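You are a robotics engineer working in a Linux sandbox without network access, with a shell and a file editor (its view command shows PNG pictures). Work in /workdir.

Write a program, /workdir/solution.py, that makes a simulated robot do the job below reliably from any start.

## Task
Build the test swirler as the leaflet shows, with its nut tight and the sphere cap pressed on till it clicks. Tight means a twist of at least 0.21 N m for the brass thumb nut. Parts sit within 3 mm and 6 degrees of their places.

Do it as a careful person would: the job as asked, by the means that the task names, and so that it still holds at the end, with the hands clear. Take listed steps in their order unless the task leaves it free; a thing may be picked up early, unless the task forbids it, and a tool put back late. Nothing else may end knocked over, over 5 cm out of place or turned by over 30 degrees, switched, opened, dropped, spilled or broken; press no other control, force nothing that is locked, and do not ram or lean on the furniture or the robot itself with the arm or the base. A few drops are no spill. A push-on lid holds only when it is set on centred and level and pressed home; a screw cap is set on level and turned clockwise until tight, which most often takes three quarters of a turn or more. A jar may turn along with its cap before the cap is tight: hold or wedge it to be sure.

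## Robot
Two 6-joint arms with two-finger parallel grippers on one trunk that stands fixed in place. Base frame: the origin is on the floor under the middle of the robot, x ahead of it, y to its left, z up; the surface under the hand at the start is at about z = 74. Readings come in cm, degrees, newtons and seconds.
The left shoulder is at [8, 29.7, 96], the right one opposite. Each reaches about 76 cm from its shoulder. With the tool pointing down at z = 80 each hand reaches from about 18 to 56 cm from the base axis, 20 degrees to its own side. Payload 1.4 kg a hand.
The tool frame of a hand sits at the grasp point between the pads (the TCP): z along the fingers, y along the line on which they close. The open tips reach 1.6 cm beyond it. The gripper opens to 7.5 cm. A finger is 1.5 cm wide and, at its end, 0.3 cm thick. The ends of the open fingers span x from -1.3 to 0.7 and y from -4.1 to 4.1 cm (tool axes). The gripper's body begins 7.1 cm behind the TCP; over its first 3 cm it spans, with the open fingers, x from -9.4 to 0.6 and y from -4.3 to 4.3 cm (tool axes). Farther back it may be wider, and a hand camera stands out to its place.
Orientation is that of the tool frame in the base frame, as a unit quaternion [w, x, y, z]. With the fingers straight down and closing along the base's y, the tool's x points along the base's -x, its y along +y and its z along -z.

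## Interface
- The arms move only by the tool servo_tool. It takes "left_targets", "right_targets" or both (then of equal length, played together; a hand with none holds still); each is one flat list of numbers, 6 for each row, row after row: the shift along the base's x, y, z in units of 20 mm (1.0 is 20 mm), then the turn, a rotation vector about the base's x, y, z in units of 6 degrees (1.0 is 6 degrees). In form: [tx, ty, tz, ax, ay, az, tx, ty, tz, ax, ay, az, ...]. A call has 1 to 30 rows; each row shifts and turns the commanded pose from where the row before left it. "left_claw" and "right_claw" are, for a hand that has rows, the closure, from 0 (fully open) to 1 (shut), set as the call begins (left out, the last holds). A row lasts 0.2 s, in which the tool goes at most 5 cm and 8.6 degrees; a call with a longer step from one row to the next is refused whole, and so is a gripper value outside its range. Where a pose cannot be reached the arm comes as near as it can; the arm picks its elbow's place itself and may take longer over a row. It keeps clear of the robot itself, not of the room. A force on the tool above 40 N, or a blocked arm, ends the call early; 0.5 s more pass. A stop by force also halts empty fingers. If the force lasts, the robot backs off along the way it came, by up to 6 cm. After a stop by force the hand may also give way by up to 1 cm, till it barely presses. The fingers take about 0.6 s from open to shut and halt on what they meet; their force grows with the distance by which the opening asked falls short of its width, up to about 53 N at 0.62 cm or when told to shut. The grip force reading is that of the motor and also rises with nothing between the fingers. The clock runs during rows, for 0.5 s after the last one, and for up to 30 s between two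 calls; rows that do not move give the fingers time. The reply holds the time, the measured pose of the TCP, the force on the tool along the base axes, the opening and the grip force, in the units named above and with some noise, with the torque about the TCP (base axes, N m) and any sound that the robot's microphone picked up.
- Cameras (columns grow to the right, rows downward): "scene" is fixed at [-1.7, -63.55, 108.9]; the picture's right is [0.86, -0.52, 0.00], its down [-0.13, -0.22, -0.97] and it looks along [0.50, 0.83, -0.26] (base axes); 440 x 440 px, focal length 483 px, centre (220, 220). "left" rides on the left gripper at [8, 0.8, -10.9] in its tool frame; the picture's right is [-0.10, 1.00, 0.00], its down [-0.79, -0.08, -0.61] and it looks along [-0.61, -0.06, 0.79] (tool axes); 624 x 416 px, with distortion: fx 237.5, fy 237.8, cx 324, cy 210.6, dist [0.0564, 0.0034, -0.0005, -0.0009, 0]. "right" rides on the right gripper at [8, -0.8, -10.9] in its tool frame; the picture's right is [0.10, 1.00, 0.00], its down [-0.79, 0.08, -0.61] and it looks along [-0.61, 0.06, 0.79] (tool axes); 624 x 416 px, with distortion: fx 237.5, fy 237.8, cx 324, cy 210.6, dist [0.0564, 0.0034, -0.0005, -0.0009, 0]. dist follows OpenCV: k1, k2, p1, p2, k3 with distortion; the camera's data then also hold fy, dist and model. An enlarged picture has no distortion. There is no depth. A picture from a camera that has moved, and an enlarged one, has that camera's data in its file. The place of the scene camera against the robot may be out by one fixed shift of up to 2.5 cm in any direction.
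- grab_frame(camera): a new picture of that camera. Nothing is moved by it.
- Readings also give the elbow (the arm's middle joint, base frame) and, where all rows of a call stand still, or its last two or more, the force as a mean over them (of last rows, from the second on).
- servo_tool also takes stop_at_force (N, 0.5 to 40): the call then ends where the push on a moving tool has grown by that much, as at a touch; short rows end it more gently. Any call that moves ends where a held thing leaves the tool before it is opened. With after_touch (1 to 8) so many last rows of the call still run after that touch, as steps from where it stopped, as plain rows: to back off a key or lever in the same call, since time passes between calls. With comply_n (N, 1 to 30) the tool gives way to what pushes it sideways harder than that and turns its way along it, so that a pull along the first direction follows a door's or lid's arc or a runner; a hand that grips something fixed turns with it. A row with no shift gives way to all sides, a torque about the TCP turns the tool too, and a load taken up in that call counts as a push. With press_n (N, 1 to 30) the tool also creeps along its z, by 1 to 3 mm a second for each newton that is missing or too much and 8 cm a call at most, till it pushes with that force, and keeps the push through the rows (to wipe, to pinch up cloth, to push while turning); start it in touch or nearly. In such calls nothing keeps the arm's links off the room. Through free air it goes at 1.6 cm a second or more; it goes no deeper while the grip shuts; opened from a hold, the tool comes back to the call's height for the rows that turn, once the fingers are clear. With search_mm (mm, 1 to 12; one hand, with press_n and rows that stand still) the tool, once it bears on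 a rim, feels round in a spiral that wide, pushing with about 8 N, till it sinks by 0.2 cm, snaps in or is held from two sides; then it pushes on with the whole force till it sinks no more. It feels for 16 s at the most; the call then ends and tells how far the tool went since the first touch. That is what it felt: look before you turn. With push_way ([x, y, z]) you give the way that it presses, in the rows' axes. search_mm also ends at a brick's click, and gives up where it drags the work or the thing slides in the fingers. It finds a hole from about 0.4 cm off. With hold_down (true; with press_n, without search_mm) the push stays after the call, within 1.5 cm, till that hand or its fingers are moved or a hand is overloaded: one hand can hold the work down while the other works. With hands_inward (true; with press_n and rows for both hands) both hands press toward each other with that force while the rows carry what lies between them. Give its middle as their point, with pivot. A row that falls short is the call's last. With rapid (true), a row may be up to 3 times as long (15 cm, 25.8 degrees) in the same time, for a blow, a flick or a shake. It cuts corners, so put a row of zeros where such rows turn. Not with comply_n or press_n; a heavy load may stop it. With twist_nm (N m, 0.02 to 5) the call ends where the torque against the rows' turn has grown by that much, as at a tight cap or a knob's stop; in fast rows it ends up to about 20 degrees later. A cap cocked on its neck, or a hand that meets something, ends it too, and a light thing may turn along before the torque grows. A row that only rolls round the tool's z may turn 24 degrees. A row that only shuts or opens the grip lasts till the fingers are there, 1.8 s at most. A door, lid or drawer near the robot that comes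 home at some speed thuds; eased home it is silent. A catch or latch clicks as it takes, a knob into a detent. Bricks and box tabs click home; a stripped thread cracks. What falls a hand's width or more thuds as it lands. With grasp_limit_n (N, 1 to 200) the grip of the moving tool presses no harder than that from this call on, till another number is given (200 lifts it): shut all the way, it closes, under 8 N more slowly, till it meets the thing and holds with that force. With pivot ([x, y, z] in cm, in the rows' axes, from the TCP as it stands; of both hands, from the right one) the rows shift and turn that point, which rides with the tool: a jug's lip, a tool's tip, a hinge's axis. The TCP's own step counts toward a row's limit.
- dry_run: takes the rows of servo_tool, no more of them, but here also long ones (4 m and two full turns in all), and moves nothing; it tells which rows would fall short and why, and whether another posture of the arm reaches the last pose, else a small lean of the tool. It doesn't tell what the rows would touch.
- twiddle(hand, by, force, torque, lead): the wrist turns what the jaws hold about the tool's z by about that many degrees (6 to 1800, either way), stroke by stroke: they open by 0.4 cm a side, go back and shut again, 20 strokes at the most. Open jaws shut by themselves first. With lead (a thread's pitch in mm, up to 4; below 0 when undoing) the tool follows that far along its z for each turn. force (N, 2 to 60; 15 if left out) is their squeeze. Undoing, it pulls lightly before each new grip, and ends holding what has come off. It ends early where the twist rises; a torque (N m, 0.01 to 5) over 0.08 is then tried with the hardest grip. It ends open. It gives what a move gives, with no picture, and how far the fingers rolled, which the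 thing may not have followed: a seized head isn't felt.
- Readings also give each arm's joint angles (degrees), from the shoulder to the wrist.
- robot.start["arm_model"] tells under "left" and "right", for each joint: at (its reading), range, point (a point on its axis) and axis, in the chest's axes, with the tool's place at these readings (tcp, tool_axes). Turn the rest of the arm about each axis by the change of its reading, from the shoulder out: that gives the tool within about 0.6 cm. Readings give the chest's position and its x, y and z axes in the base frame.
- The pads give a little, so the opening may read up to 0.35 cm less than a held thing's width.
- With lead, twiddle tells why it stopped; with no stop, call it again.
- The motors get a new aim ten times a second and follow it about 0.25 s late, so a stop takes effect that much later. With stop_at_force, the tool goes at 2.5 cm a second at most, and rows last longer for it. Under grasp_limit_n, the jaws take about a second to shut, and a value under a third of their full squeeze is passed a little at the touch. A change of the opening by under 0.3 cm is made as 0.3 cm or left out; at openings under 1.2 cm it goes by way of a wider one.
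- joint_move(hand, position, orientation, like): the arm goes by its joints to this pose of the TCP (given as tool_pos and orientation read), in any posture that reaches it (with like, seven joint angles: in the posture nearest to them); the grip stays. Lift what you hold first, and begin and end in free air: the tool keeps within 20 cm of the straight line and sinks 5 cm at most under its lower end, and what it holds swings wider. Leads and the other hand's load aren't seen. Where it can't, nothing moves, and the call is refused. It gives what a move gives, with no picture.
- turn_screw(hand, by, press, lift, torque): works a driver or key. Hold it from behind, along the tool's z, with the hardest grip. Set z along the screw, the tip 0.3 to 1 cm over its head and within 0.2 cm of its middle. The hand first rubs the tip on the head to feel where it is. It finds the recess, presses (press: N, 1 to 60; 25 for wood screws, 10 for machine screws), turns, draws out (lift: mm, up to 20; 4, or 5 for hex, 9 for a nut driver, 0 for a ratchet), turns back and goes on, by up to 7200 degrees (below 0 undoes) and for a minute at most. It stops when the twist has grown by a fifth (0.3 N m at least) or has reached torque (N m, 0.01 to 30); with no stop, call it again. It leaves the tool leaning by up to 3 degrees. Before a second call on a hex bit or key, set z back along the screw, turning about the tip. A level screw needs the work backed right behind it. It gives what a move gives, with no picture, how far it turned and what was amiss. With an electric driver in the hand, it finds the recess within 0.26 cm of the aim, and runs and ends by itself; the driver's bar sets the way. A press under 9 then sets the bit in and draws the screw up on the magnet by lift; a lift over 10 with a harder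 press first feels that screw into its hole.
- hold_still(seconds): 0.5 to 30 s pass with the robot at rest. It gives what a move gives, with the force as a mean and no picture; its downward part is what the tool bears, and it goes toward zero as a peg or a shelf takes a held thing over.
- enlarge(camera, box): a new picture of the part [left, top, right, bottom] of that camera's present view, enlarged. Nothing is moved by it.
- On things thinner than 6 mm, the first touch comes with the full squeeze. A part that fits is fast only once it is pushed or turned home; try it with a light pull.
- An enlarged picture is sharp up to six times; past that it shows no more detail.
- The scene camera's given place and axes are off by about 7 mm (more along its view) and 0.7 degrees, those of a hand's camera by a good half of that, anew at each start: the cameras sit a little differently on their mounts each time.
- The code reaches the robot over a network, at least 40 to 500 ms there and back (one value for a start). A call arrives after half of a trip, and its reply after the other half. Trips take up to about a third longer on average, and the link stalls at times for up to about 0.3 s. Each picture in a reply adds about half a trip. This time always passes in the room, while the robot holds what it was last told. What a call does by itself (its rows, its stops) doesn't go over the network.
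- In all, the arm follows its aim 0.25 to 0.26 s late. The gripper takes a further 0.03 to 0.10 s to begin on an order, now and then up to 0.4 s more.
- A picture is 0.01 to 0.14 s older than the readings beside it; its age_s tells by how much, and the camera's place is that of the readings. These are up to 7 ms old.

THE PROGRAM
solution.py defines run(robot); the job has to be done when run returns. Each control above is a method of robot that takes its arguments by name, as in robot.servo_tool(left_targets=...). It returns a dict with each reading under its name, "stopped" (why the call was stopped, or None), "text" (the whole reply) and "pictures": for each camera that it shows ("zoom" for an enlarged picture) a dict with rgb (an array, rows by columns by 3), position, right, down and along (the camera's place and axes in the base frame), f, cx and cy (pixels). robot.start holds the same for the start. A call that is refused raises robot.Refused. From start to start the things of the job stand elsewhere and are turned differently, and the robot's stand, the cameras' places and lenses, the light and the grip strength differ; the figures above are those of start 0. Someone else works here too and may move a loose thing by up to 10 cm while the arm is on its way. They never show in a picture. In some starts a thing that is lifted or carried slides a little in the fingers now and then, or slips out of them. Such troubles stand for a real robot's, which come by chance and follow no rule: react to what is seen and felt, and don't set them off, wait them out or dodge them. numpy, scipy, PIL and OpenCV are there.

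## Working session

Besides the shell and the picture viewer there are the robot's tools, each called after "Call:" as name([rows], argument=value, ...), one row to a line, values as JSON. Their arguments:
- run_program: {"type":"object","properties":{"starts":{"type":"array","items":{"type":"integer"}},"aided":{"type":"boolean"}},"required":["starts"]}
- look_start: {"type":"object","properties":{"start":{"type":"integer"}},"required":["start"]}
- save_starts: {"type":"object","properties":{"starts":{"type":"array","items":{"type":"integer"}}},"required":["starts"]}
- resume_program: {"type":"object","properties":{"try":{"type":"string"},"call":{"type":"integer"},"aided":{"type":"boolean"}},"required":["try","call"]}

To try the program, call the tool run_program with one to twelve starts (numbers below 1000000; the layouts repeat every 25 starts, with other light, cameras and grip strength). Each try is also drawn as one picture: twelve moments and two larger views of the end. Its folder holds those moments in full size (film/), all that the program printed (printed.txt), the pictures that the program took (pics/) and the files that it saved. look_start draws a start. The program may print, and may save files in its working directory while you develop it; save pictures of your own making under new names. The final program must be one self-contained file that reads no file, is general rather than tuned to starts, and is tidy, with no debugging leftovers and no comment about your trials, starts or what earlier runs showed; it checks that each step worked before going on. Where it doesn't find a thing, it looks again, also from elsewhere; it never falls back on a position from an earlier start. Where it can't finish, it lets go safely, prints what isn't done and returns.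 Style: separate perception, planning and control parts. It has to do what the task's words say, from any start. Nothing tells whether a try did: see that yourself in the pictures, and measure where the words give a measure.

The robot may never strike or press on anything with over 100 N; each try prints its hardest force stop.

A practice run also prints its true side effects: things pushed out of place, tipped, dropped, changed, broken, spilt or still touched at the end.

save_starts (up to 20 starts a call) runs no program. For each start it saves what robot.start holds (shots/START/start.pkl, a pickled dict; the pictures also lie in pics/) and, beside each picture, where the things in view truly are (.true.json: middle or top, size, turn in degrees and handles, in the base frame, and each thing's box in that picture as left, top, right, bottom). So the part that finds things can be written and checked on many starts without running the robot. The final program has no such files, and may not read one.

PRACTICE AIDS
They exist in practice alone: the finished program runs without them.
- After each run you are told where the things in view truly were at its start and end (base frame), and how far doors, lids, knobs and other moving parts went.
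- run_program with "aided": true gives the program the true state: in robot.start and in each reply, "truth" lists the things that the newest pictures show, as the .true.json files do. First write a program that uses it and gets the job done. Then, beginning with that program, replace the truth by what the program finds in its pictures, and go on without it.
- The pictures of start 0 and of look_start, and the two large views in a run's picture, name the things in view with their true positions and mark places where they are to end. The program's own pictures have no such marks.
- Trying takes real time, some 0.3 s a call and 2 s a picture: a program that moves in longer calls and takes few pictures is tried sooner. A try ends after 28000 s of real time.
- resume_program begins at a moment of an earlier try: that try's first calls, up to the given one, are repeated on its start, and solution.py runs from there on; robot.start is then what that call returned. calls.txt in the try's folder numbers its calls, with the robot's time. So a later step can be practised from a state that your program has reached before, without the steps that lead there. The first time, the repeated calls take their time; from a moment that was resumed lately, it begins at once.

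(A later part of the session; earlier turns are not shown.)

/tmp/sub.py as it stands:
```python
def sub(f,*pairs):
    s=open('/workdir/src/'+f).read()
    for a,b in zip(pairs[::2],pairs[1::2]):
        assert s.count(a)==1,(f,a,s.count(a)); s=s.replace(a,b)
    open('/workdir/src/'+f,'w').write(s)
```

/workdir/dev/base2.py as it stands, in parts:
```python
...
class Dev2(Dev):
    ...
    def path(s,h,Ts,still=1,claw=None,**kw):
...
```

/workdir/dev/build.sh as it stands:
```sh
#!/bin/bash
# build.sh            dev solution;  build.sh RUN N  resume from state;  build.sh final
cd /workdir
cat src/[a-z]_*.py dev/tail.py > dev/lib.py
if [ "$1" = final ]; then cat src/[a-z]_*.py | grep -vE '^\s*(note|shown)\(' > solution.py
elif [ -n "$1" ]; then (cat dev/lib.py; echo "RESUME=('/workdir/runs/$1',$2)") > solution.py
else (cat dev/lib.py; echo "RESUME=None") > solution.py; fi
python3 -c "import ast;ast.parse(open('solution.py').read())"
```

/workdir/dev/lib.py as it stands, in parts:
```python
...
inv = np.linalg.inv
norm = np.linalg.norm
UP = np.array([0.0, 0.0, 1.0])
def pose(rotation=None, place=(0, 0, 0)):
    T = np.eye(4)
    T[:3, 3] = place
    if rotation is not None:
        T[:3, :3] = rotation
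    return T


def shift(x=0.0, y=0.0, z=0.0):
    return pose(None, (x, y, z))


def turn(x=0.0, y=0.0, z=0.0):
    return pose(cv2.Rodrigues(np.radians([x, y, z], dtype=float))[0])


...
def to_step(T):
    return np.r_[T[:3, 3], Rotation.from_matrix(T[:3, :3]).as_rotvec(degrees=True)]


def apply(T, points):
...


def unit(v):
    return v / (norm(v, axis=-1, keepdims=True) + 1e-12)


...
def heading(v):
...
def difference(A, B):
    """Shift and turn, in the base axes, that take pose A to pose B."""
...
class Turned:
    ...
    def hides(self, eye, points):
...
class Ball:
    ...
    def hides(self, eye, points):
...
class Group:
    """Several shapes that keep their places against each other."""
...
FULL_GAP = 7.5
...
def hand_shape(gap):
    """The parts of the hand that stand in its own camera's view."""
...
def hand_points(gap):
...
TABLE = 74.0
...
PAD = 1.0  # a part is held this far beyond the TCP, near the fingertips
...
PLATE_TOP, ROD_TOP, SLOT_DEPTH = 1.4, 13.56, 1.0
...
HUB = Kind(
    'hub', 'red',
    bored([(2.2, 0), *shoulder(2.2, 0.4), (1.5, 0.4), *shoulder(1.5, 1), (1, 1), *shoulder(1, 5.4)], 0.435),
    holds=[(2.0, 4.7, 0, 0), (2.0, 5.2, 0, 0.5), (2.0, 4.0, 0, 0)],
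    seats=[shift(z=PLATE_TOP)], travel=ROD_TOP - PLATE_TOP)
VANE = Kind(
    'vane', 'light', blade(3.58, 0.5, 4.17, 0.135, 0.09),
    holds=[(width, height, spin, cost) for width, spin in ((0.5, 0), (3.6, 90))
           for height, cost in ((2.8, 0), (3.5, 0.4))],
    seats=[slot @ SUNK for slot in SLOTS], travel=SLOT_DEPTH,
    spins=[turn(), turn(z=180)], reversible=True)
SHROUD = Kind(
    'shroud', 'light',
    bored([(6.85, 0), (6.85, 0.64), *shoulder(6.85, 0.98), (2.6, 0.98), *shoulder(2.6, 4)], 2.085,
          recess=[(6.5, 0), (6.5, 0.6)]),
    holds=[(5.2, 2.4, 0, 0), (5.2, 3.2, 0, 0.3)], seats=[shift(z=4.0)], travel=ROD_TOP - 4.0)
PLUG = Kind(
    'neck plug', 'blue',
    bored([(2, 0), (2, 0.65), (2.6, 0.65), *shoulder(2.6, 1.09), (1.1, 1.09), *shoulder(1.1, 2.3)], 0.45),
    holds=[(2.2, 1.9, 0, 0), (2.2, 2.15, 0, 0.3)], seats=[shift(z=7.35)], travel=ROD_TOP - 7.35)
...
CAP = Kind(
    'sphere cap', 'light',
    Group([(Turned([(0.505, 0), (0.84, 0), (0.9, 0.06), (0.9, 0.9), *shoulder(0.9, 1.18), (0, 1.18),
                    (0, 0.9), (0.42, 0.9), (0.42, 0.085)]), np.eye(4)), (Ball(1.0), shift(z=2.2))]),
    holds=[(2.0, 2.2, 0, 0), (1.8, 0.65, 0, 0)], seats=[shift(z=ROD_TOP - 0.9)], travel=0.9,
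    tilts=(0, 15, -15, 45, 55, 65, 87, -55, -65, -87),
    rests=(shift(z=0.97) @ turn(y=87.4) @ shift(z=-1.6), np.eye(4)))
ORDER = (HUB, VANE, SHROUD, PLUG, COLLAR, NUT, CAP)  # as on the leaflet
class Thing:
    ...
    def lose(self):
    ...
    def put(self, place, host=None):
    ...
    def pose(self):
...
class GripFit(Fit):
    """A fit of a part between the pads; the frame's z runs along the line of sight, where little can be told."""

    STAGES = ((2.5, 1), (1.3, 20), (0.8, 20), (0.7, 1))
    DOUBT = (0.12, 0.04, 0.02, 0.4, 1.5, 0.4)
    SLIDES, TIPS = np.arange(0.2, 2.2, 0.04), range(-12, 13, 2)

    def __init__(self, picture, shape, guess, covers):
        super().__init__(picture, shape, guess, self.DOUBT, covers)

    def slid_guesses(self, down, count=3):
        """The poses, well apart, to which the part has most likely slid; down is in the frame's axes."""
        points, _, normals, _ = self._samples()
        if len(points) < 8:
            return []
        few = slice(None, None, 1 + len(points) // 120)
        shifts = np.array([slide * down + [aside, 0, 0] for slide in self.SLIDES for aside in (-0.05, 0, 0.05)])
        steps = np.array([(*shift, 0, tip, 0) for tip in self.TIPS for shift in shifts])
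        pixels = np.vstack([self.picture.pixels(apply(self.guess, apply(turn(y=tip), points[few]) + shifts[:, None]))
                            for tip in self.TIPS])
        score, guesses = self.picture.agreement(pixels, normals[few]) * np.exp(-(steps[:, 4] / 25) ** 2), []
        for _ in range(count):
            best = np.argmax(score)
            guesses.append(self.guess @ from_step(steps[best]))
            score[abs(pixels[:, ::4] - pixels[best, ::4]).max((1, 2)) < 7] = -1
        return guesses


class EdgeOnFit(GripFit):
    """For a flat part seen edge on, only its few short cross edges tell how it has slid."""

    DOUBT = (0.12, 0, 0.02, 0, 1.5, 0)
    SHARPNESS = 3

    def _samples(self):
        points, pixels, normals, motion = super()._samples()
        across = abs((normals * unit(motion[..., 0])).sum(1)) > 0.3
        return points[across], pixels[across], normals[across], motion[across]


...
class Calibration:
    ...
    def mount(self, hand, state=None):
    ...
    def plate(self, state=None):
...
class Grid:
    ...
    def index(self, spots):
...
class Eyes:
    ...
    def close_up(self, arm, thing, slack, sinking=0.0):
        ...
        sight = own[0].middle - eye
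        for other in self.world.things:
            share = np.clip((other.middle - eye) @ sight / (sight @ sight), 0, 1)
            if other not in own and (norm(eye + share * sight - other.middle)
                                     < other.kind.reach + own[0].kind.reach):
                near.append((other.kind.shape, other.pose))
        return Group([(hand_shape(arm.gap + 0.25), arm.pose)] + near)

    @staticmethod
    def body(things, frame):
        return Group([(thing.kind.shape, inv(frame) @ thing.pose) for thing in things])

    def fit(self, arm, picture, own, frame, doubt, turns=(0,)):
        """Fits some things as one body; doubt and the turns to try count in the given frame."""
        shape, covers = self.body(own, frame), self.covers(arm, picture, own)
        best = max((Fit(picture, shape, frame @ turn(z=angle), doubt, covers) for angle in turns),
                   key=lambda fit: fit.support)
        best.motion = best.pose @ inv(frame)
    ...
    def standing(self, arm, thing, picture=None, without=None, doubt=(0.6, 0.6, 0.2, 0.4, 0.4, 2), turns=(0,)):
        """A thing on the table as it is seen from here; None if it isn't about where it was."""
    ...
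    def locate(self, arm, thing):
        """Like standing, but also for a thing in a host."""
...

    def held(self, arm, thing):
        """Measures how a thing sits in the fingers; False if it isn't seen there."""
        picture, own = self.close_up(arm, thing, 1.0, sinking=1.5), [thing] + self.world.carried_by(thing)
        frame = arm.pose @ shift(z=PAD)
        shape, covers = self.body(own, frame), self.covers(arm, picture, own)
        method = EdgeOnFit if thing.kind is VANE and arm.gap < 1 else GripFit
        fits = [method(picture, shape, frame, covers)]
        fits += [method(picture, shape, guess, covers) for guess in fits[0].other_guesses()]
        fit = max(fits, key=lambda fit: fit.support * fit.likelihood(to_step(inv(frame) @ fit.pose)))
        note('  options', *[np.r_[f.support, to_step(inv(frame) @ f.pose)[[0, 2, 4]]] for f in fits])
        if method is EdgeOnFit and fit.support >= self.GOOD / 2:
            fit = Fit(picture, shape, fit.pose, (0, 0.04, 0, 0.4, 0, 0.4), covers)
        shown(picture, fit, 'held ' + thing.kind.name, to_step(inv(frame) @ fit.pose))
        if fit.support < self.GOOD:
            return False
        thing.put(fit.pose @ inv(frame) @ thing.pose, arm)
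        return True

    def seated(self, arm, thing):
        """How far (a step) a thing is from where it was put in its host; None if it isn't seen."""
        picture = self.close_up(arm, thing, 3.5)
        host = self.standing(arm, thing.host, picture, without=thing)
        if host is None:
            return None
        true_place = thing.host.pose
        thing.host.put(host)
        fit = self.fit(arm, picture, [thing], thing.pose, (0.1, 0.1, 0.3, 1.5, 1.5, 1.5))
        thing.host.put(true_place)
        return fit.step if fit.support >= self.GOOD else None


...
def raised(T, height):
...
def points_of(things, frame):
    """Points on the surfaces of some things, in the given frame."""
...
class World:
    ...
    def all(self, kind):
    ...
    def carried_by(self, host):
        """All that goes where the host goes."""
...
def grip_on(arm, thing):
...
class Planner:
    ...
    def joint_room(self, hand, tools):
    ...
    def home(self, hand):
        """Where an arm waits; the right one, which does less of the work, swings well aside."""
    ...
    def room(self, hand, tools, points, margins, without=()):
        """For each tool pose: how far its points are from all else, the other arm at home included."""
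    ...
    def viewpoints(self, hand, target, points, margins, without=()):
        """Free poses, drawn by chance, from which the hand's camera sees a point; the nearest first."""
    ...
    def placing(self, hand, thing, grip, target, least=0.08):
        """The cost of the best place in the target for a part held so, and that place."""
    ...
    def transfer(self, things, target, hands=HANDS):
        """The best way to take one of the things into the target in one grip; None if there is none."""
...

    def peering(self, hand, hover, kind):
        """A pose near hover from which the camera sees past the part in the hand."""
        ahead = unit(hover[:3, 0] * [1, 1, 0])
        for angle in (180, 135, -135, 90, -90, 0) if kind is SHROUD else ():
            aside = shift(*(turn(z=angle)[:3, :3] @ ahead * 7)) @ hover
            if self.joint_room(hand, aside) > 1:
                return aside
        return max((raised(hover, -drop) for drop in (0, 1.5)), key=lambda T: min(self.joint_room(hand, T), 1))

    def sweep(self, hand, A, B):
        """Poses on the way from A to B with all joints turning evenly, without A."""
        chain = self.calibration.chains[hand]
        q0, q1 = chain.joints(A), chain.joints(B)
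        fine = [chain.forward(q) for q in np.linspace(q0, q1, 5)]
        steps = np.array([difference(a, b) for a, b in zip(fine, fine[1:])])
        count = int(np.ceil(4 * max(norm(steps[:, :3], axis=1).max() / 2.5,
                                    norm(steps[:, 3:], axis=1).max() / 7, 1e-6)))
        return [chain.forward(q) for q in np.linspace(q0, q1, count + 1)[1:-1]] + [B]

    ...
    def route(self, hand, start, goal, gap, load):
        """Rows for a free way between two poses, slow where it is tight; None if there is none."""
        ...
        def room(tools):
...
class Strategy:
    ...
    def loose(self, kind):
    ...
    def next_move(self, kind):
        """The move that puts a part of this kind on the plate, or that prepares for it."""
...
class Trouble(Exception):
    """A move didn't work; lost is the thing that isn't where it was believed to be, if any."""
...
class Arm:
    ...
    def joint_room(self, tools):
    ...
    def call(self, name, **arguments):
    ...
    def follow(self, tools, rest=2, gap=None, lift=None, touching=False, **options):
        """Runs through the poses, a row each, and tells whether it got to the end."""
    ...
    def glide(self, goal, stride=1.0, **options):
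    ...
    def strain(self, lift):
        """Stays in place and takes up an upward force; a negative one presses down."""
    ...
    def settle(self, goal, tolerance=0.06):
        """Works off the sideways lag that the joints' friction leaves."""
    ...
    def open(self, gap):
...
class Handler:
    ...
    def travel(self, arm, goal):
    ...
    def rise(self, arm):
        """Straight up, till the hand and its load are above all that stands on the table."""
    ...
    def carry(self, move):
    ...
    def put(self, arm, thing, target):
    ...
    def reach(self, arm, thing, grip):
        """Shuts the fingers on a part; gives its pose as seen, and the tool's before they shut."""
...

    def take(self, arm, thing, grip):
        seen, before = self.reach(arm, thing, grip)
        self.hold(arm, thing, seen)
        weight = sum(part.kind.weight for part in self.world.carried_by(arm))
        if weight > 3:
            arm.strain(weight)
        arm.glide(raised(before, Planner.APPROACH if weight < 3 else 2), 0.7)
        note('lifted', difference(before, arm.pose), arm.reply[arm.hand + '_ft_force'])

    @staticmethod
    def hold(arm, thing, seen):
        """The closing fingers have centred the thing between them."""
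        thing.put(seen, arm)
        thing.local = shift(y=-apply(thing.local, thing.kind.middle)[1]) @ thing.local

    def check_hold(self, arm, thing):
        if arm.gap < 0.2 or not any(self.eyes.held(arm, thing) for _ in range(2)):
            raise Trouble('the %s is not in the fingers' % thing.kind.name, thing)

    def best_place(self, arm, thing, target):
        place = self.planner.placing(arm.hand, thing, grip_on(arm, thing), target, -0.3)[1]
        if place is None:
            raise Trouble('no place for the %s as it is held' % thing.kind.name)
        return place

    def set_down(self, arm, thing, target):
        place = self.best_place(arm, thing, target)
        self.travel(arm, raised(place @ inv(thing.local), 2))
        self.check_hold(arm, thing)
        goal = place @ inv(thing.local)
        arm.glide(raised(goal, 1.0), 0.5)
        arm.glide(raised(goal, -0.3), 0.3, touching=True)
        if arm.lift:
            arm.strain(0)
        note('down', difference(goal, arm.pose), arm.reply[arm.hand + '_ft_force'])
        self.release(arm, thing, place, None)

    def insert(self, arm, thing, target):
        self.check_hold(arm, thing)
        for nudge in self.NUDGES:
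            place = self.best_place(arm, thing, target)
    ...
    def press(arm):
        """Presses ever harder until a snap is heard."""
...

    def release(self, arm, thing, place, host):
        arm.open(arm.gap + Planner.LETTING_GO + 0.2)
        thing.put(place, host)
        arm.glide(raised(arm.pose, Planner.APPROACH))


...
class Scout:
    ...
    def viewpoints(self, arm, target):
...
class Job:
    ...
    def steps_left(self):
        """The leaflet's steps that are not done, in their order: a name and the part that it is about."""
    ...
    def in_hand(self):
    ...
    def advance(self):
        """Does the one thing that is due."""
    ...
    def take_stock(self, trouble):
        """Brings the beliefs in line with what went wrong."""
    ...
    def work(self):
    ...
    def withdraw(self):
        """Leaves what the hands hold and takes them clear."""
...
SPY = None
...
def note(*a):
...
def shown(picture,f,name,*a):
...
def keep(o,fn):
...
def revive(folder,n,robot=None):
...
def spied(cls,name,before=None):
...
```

View /tmp/a.png

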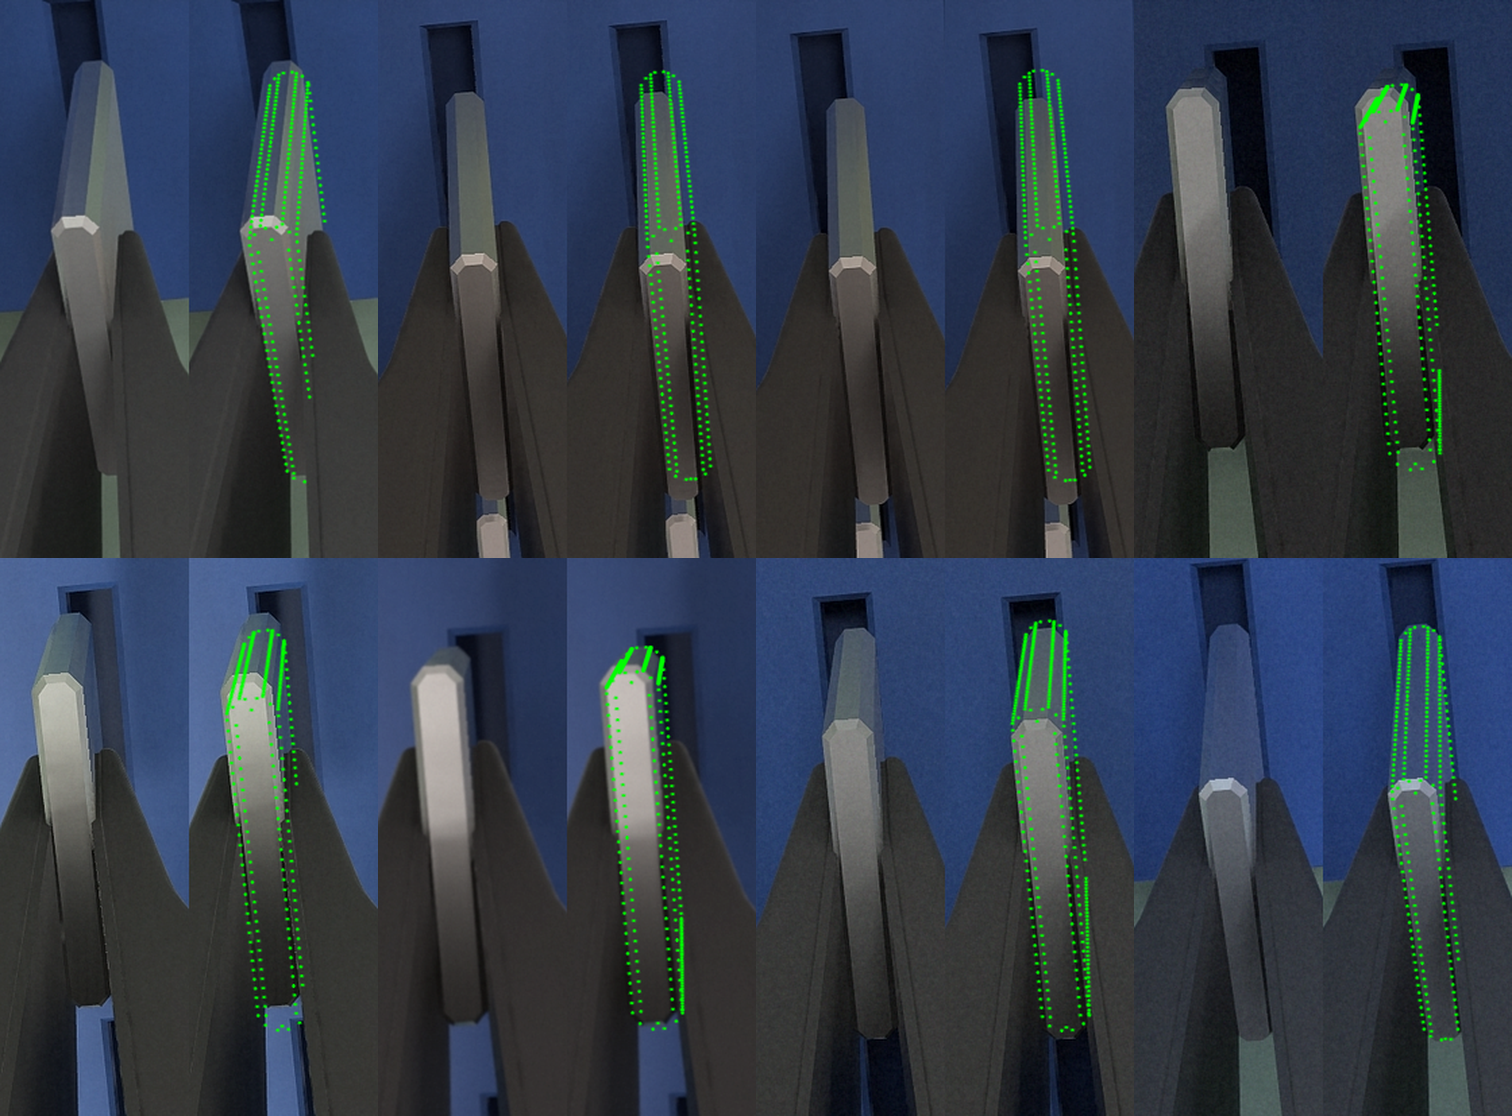

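```bash
cd /workdir; cat > /tmp/e4.py <<'E'
import sys; sys.path.insert(0,'/tmp')
from sub import sub
def between(f,a,b,new):
    s=open('/workdir/src/'+f).read(); i=s.index(a); j=s.index(b,i) if b else len(s)
    open('/workdir/src/'+f,'w').write(s[:i]+new+s[j:])
between('i_eyes.py','    def held(self','    def seated(','''    def held(self, arm, thing):
        """A thing's pose in the tool's frame, as far as the camera tells it; a clear slide is remembered."""
        picture = self.close_up(arm, thing, 1.0, sinking=1.5)
        sight = PAD * UP - self.calibration.mount(arm.hand)[:3, 3]
        frame = arm.pose @ shift(z=PAD) @ turn(y=heading(sight[[2, 0]]))
        shape, covers = self.body([thing], frame), self.covers(arm, picture, [thing])
        method = EdgeOnFit if thing.kind is VANE and arm.gap < 1 else GripFit
        stayed = method(picture, shape, frame, covers)
        slid = max([method(picture, shape, guess, covers)
                    for guess in stayed.slid_guesses(unit(-frame[2, :3] * [1, 0, 1]))] + [stayed],
                   key=lambda fit: fit.support)
        fit = slid if slid.support > max(1.25 * stayed.support, method.GOOD) else stayed
        note('  options', stayed.support, slid.support, to_step(inv(frame) @ slid.pose))
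        shown(picture, fit, 'held ' + thing.kind.name, difference(frame, fit.pose))
        seen = fit.pose @ inv(frame) @ thing.pose if fit.support > method.GOOD else thing.pose
        if fit is not stayed:
            thing.put(seen, arm)
        return inv(arm.pose) @ seen

''')
sub('f_fit.py','''    DOUBT = (0.12, 0.04, 0.02, 0.4, 1.5, 0.4)
''','''    DOUBT, GOOD = (0.12, 0.04, 0.02, 0.4, 1.5, 0.4), 0.42
''','''    DOUBT = (0.12, 0, 0.02, 0, 1.5, 0)
''','''    DOUBT, GOOD = (0.08, 0, 0.02, 0, 1.0, 0), 0.35
''')
between('k_plan.py','    def peering(self','    def sweep(','''    def peering(self, hand, hover, gap, thing, host):
        """A free pose near hover from which the camera sees enough of the host past the thing in the hand."""
        offsets = np.array([(0, 0, 0), (0, 0, -1.5)] + [
            turn(z=angle)[:3, :3] @ (away, 0, drop)
            for away in (4, 7, 10, 13, 17) for angle in range(0, 360, 30) for drop in (0, -4, -8)])
        tools = np.array([shift(*offset) @ hover for offset in offsets])
        marks = points_of([host] + self.world.carried_by(host), np.eye(4))
        marks = marks[norm((marks - hover[:3, 3])[:, :2], axis=1) < 10][::17]
        covers = Group([(hand_shape(gap), np.eye(4)), (thing.kind.shape, thing.local)])
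        points = np.vstack([hand_points(gap), apply(thing.local, thing.kind.points)])
        camera, best, most = self.calibration.mount(hand), hover, 0
        for tool in tools[self.joint_room(hand, tools) > 1]:
            local = apply(inv(tool), marks)
            ahead = apply(inv(camera), local)
            share = np.mean((abs(ahead[:, :2]) < ahead[:, 2:] * [1.1, 0.8]).all(1) & ~covers.hides(camera[:3, 3], local))
            if share > most + 0.05 and (most == 0 or self.room(hand, [tool], points, 0, [thing])[0] > self.ROOM):
                best, most = tool, share
            if most > 0.45:
                break
        note('  peering', most, best[:3, 3] - hover[:3, 3])
        return best

''')
sub('e_kit.py','''seats=[shift(z=4.0)], travel=ROD_TOP - 4.0)''','''seats=[shift(z=4.0)], travel=ROD_TOP - 4.0, weight=2.4)''')
between('n_job.py','    def take(self','    @staticmethod\n    def press','''    def take(self, arm, thing, grip):
        seen, before = self.reach(arm, thing, grip)
        if thing.host is not None:
            again = self.eyes.locate(arm, thing)
            note('again', again is not None and to_step(inv(seen) @ again))
            seen = seen if again is None else again
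        self.hold(arm, thing, seen)
        weight = sum(part.kind.weight for part in self.world.carried_by(arm))
        if weight > 2:
            arm.strain(weight)
        arm.glide(raised(before, Planner.APPROACH if weight < 5 else 2.5), 0.7)
        note('lifted', difference(before, arm.pose), arm.reply[arm.hand + '_ft_force'])

    @staticmethod
    def hold(arm, thing, seen):
        """The closing fingers have centred the thing between them."""
        thing.put(seen, arm)
        thing.local = shift(y=-apply(thing.local, thing.kind.middle)[1]) @ thing.local

    @staticmethod
    def check_hold(arm, thing):
        if arm.gap < 0.2:
            raise Trouble('the %s is not in the fingers' % thing.kind.name, thing)

    def best_place(self, arm, thing, target):
        place = self.planner.placing(arm.hand, thing, grip_on(arm, thing), target, -0.3)[1]
        if place is None:
            raise Trouble('no place for the %s as it is held' % thing.kind.name)
        return place

    def set_down(self, arm, thing, target):
        place = self.best_place(arm, thing, target)
        goal = place @ inv(thing.local)
        self.travel(arm, raised(goal, 2.5))
        self.check_hold(arm, thing)
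        arm.glide(raised(goal, 1.2), 0.5)
        arm.glide(raised(goal, -0.3), 0.3, touching=True)
        note('down', difference(goal, arm.pose), arm.reply[arm.hand + '_ft_force'])
        self.release(arm, thing, place, None)

    def insert(self, arm, thing, target):
        for nudge in self.NUDGES:
            self.check_hold(arm, thing)
            place = self.best_place(arm, thing, target)
            goal = self.line_up(arm, thing, target, place) @ shift(*nudge)
            if self.lower(arm, goal, target.travel) and (thing.kind is not CAP or self.press(arm)):
                break
            arm.glide(raised(goal, target.travel + Planner.HOVER))
        else:
            raise Trouble('the %s does not go in' % thing.kind.name)
        self.release(arm, thing, target.host.pose @ place, target.host)
        note('seated', self.eyes.seated(arm, thing))

    def line_up(self, arm, thing, target, place):
        """Brings a part over its place; gives the tool's pose with the part home."""
        height = target.travel + Planner.HOVER
        hover = raised(target.host.pose @ place @ inv(thing.local), height + 1.5)
        self.travel(arm, self.planner.peering(arm.hand, hover, arm.gap, thing, target.host))
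        host = self.eyes.standing(arm, target.host, self.eyes.close_up(arm, target.host, 1))
        if host is None:
            raise Trouble('the %s is not where it was' % target.host.kind.name, target.host)
        if norm(difference(arm.pose, hover)[:2]) > 2:
            self.travel(arm, raised(host @ place @ inv(thing.local), height))
        self.check_hold(arm, thing)
        return host @ place @ inv(self.eyes.held(arm, thing))

    def lower(self, arm, goal, travel):
        """Lowers a part into the mouth of its seat and on; False if it is held up."""
        arm.glide(raised(goal, travel + 1.3))
        arm.glide(raised(goal, travel + 0.45), 0.4)
        arm.settle(raised(goal, travel + 0.45))
        note('mouth', difference(raised(goal, travel + 0.45), arm.pose))
        inside = raised(goal, max(travel - 1.5, -0.3))
        arm.glide(inside, 0.25, stop_at_force=12, touching=True)
        note('in', difference(inside, arm.pose), arm.reply[arm.hand + '_ft_force'])
        if difference(inside, arm.pose)[2] > 0.75:
            return False
        if travel > 1.2:
            arm.glide(raised(goal, -0.3), 0.5, stop_at_force=12, touching=True)
            note('home', difference(goal, arm.pose), arm.reply[arm.hand + '_ft_force'])
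        return difference(goal, arm.pose)[2] < 0.45

''')
sub('n_job.py','''    def release(self, arm, thing, place, host):
''','''    def release(self, arm, thing, place, host):
        if arm.lift:
            arm.strain(0)
''')
sub('e_kit.py','tilts=(0, 15, -15, 45, 55, 65, 87, -55, -65, -87)','tilts=(0, 15, -15, 45, 55, 62, -45, -55, -65, -87)')
E
python3 /tmp/e4.py; cat >> /tmp/sub.py <<'E'
def between(f,a,b,new):
    s=open('/workdir/src/'+f).read(); i=s.index(a); j=s.index(b,i) if b else len(s)
    open('/workdir/src/'+f,'w').write(s[:i]+new+s[j:])
E
cat > dev/exp2.py <<'E'

START=int(os.getcwd().split('start')[-1]) if 'start' in os.getcwd() else 0
RNG=np.random.default_rng(START)
def feel(arm,mm,force,goal,tag):
    t0=SPY.clock; before=difference(goal,arm.pose)
    r=arm.call('servo_tool',**{arm.hand+'_targets':[0]*18},press_n=force,search_mm=mm,push_way=[0,0,-1])
    arm.touching=False
    note('* FEEL',tag,'before',before[:3],'after',difference(goal,arm.pose),'t',SPY.clock-t0,'|',r['stopped'],'|',r['text'].split('chest axes')[1].split('\n',1)[-1].replace('\n',' '))
def lower_off(self,arm,goal,travel):
    kind=self.world.carried_by(arm)[0].kind; a=RNG.uniform(0,360); size=RNG.uniform(.28,.5)
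    first=not getattr(self,'again',False); self.again=True
    if not first: return plain_lower(self,arm,goal,travel)
    off=shift(*(turn(z=a)[:3,0]*size))@goal
    arm.glide(raised(off,travel+1.3)); arm.glide(raised(off,travel+.45),.4); arm.settle(raised(off,travel+.45))
    inside=raised(off,max(travel-1.5,-.3))
    arm.glide(raised(off,travel-.5),.25,touching=True)
    feel(arm,6,6 if kind is not CAP else 8,goal,'%s off %.2f travel %.1f'%(kind.name,size,travel))
    if difference(goal,arm.pose)[2]>travel-.2: return False
    here=arm.pose; low=raised(here,goal[2,3]-here[2,3]-.3)
    if kind in (SHROUD,PLUG): low=raised(off if kind is SHROUD else goal,-.3)
    arm.glide(low,.5,stop_at_force=12,touching=True); note('home',difference(goal,arm.pose))
    if kind in (SHROUD,PLUG): feel(arm,5,6,goal,kind.name+' at home')
    return difference(goal,arm.pose)[2]<.45
plain_lower=Handler.lower
def exp_feel(job):
    Handler.lower=lower_off
    spied(Handler,'insert',lambda h,*a:setattr(h,'again',False))
    job.work()
def from_truth(t,kind):
    return shift(*t['centre'])@turn(z=t['yaw'])@turn(**{'x' if kind is VANE else 'y':t['tilt']})@shift(z=-kind.height/2)
def exp_drop(job):
    h,S,W=job.handler,job.strategy,job.world; fallen=[]
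    plain_loose=S.loose; Strategy.loose=lambda s,k:[t for t in plain_loose(k) if t not in fallen]
    count=0
    for step in range(40):
      try:
        if not job.explored or any(t.missing for t in W.things) or job.in_hand(): job.advance(); continue
        kinds=[k for k in ORDER if S.loose(k)]
        if not kinds: break
        kind=kinds[0]; m=S.next_move(kind)
        if m is None: fallen+=S.loose(kind); continue
        th=m.transfer.thing
        if m.target.host is not W.plate or (kind is HUB and START%2) or (kind is VANE and RNG.uniform()<.4): h.carry(m); continue
        arm=h.arm(m.transfer.hand); h.take(arm,th,m.transfer.grip); origin=th.middle
        place=h.best_place(arm,th,m.target); hover=raised(W.plate.pose@place@inv(th.local),m.target.travel+3)
        if h.planner.joint_room(arm.hand,hover)<1: hover=raised(hover,-1.5)
        way=h.planner.route(arm.hand,arm.pose,hover,arm.gap,[th])
        k=RNG.integers(1,len(way)+1); arm.follow(way[:k],rest=0); at=th.middle; th.lose()
        arm.follow(way[k:k+2],gap=arm.gap+.8,rest=5,lift=0); arm.heard=''
        h.rise(arm); arm.open(FULL_GAP); target=np.r_[at[:2],TABLE+1.5]
        tools=job.scout.viewpoints(arm,target); d=unit((tools@h.eyes.calibration.mount(arm.hand))[:,:3,3]-target); ch=[0]
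        while len(ch)<4: ch.append(np.argmax(norm(d[:,None]-d[ch],axis=2).min(1)))
        pics=[]; known=None
        for T in tools[ch]:
            h.travel(arm,T); whole=arm.picture(); known=known or SPY.truth
            ring_=target+np.array([[11,0,0],[-11,0,0],[0,11,0],[0,-11,0]])
            pics.append((whole,arm.picture(ring_),arm.read,arm.hand))
        SPY.grab_frame(camera='scene'); truth={(t['name'],*t['centre']):t for t in known+SPY.truth}.values()
        word={'neck plug':'plug','sphere cap':'cap'}.get(kind.name,kind.name)
        others=[t.middle for t in W.all(kind) if not t.missing]+[np.zeros(3)]
        mine=[t for t in truth if word in t['name'] and 'swirler' in t['name'] and norm(np.array(others)-t['centre'],axis=1).min()>.6]
        mine.sort(key=lambda t:norm(at-t['centre']))
        note('* DROP',kind.name,'from',origin,'at',at,'->',[(t['centre'],t['yaw'],t['tilt']) for t in mine])
        keep(dict(job=job,thing=th,at=at,pics=pics,truth=mine,all=list(truth)),'drop%02d.pkl'%count); count+=1
        th.put(from_truth(mine[0],kind) if mine else shift(x=-500)); fallen.append(th)
      except Trouble as t:
        job.take_stock(t)
def plain_run(robot):
    job=Job(robot)
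    (exp_feel if START in (3,9,10,11) else exp_drop)(job)
    job.withdraw()
E
dev/build.sh; cp solution.py bak/sol_pre025.py; cat dev/exp2.py >> solution.py
cat > /tmp/t7.py <<'E'
import sys,glob,time; sys.path.insert(0,'/workdir/dev')
from lib import *
import lib
lib.note=print
for s,ns in ((2,(342,)),(10,(524,584,604,629,771)),(3,(113,133,414,651)),(6,(1031,))):
  for n in ns:
    job=revive('runs/024_start%d'%s,n); h=job.handler; P=h.planner; S=job.strategy
    kind=job.steps_left()[0][1]; m=S.next_move(kind); tr=m.transfer; arm=h.arms[tr.hand]; th=tr.thing
    print(s,n,kind.name,'cost %.1f'%tr.cost,'tilt %.0f'%np.degrees(np.arctan2(-inv(tr.grip.pose)[0,2],-inv(tr.grip.pose)[2,2])),m.target.host and m.target.host.kind.name,end='')
    if m.target.host is None: print(); continue
    place=P.placing(tr.hand,th,tr.grip,m.target)[1]; th.host,th.local=arm,inv(tr.grip.pose)
    t0=time.time(); P.peering(tr.hand,raised(m.target.host.pose@place@tr.grip.pose,m.target.travel+3),tr.grip.width,th,m.target.host); print('   %.1fs'%(time.time()-t0))
E
python3 /tmp/t7.py; grep -o '"name": "[^"]*"' shots/1/pics/000_scene.true.json | sort | uniq -c
```

```text
2 342 shroud cost 1.7 tilt 42 back plate  peering 0.463768115942029 [-2.    3.46  0.  ]
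   0.0s
10 524 shroud cost 1.6 tilt 35 back plate  peering 0.463768115942029 [0. 4. 0.]
   0.0s
10 584 neck plug cost 0.5 tilt -0 back plate  peering 0.8878504672897196 [0. 0. 0.]
   0.0s
10 604 collar cost 0.5 tilt -0 back plate  peering 0.975 [0. 0. 0.]
   0.0s
10 629 nut cost 0.3 tilt -0 back plate  peering 0.976 [0. 0. 0.]
   0.0s
10 771 sphere cap cost 2.7 tilt 62 None
3 113 hub cost 1.3 tilt -25 back plate  peering 0.5384615384615384 [0. 0. 0.]
   0.0s
3 133 vane cost 0.2 tilt -0 back plate  peering 0.9803921568627451 [0. 0. 0.]
   0.0s
3 414 shroud cost 1.3 tilt 25 back plate  peering 0.5072463768115942 [0. 0. 0.]
   0.0s
3 651 sphere cap cost 2.1 tilt -65 back plate  peering 0.5378787878787878 [0. 0. 0.]
   0.0s
6 1031 shroud cost 1.4 tilt 25 back plate  peering 0.4782608695652174 [0. 4. 0.]
   0.0s
      1 "name": "brass thumb nut"
      1 "name": "clamp collar"
      1 "name": "neck plug"
      1 "name": "sphere cap"
      1 "name": "swirler back plate"
      1 "name": "swirler hub"
      1 "name": "swirler shroud"
      9 "name": "swirler vane"
```

```bash
cd /workdir; ls; ls src dev; wc -l src/*; cat dev/build.sh; cat dev/exp2.py
```

```text
bak
dev
pics
runs
shots
solution.py
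src
start0
dev:
__pycache__
base.py
base2.py
brief.sh
build.sh
calib.pkl
e1.py
exp.py
exp2.py
lib.py
mont.py
peek.py
tail.py
vis.py
vis0.py

src:
a_geom.py
b_kin.py
c_shapes.py
d_hand.py
e_kit.py
f_fit.py
g_calib.py
h_survey.py
i_eyes.py
k_plan.py
l_strategy.py
m_control.py
n_job.py
o_scout.py
p_job.py
    88 src/a_geom.py
   105 src/b_kin.py
   212 src/c_shapes.py
    44 src/d_hand.py
   137 src/e_kit.py
   221 src/f_fit.py
    94 src/g_calib.py
   177 src/h_survey.py
   138 src/i_eyes.py
   329 src/k_plan.py
   159 src/l_strategy.py
   116 src/m_control.py
   244 src/n_job.py
   101 src/o_scout.py
    98 src/p_job.py
  2263 total
#!/bin/bash
# build.sh            dev solution;  build.sh RUN N  resume from state;  build.sh final
cd /workdir
cat src/[a-z]_*.py dev/tail.py > dev/lib.py
if [ "$1" = final ]; then cat src/[a-z]_*.py | grep -vE '^\s*(note|shown)\(' > solution.py
elif [ -n "$1" ]; then (cat dev/lib.py; echo "RESUME=('/workdir/runs/$1',$2)") > solution.py
else (cat dev/lib.py; echo "RESUME=None") > solution.py; fi
python3 -c "import ast;ast.parse(open('solution.py').read())"

START=int(os.getcwd().split('start')[-1]) if 'start' in os.getcwd() else 0
RNG=np.random.default_rng(START)
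def feel(arm,mm,force,goal,tag):
    t0=SPY.clock; before=difference(goal,arm.pose)
    r=arm.call('servo_tool',**{arm.hand+'_targets':[0]*18},press_n=force,search_mm=mm,push_way=[0,0,-1])
    arm.touching=False
    note('* FEEL',tag,'before',before[:3],'after',difference(goal,arm.pose),'t',SPY.clock-t0,'|',r['stopped'],'|',r['text'].split('chest axes')[1].split('\n',1)[-1].replace('\n',' '))
def lower_off(self,arm,goal,travel):
    kind=self.world.carried_by(arm)[0].kind; a=RNG.uniform(0,360); size=RNG.uniform(.28,.5)
    first=not getattr(self,'again',False); self.again=True
    if not first: return plain_lower(self,arm,goal,travel)
    off=shift(*(turn(z=a)[:3,0]*size))@goal
    arm.glide(raised(off,travel+1.3)); arm.glide(raised(off,travel+.45),.4); arm.settle(raised(off,travel+.45))
    inside=raised(off,max(travel-1.5,-.3))
    arm.glide(raised(off,travel-.5),.25,touching=True)
    feel(arm,6,6 if kind is not CAP else 8,goal,'%s off %.2f travel %.1f'%(kind.name,size,travel))
    if difference(goal,arm.pose)[2]>travel-.2: return False
    here=arm.pose; low=raised(here,goal[2,3]-here[2,3]-.3)
    if kind in (SHROUD,PLUG): low=raised(off if kind is SHROUD else goal,-.3)
    arm.glide(low,.5,stop_at_force=12,touching=True); note('home',difference(goal,arm.pose))
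    if kind in (SHROUD,PLUG): feel(arm,5,6,goal,kind.name+' at home')
    return difference(goal,arm.pose)[2]<.45
plain_lower=Handler.lower
def exp_feel(job):
    Handler.lower=lower_off
    spied(Handler,'insert',lambda h,*a:setattr(h,'again',False))
    job.work()
def from_truth(t,kind):
    return shift(*t['centre'])@turn(z=t['yaw'])@turn(**{'x' if kind is VANE else 'y':t['tilt']})@shift(z=-kind.height/2)
def exp_drop(job):
    h,S,W=job.handler,job.strategy,job.world; fallen=[]
    plain_loose=S.loose; Strategy.loose=lambda s,k:[t for t in plain_loose(k) if t not in fallen]
    count=0
    for step in range(40):
      try:
        if not job.explored or any(t.missing for t in W.things) or job.in_hand(): job.advance(); continue
        kinds=[k for k in ORDER if S.loose(k)]
        if not kinds: break
        kind=kinds[0]; m=S.next_move(kind)
        if m is None: fallen+=S.loose(kind); continue
        th=m.transfer.thing
        if m.target.host is not W.plate or (kind is HUB and START%2) or (kind is VANE and RNG.uniform()<.4): h.carry(m); continue
        arm=h.arm(m.transfer.hand); h.take(arm,th,m.transfer.grip); origin=th.middle
        place=h.best_place(arm,th,m.target); hover=raised(W.plate.pose@place@inv(th.local),m.target.travel+3)
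        if h.planner.joint_room(arm.hand,hover)<1: hover=raised(hover,-1.5)
        way=h.planner.route(arm.hand,arm.pose,hover,arm.gap,[th])
        k=RNG.integers(1,len(way)+1); arm.follow(way[:k],rest=0); at=th.middle; th.lose()
        arm.follow(way[k:k+2],gap=arm.gap+.8,rest=5,lift=0); arm.heard=''
        h.rise(arm); arm.open(FULL_GAP); target=np.r_[at[:2],TABLE+1.5]
        tools=job.scout.viewpoints(arm,target); d=unit((tools@h.eyes.calibration.mount(arm.hand))[:,:3,3]-target); ch=[0]
        while len(ch)<4: ch.append(np.argmax(norm(d[:,None]-d[ch],axis=2).min(1)))
        pics=[]; known=None
        for T in tools[ch]:
            h.travel(arm,T); whole=arm.picture(); known=known or SPY.truth
            ring_=target+np.array([[11,0,0],[-11,0,0],[0,11,0],[0,-11,0]])
            pics.append((whole,arm.picture(ring_),arm.read,arm.hand))
        SPY.grab_frame(camera='scene'); truth={(t['name'],*t['centre']):t for t in known+SPY.truth}.values()
        word={'neck plug':'plug','sphere cap':'cap'}.get(kind.name,kind.name)
        others=[t.middle for t in W.all(kind) if not t.missing]+[np.zeros(3)]
        mine=[t for t in truth if word in t['name'] and 'swirler' in t['name'] and norm(np.array(others)-t['centre'],axis=1).min()>.6]
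        mine.sort(key=lambda t:norm(at-t['centre']))
        note('* DROP',kind.name,'from',origin,'at',at,'->',[(t['centre'],t['yaw'],t['tilt']) for t in mine])
        keep(dict(job=job,thing=th,at=at,pics=pics,truth=mine,all=list(truth)),'drop%02d.pkl'%count); count+=1
        th.put(from_truth(mine[0],kind) if mine else shift(x=-500)); fallen.append(th)
      except Trouble as t:
        job.take_stock(t)
def plain_run(robot):
    job=Job(robot)
    (exp_feel if START in (3,9,10,11) else exp_drop)(job)
    job.withdraw()
```

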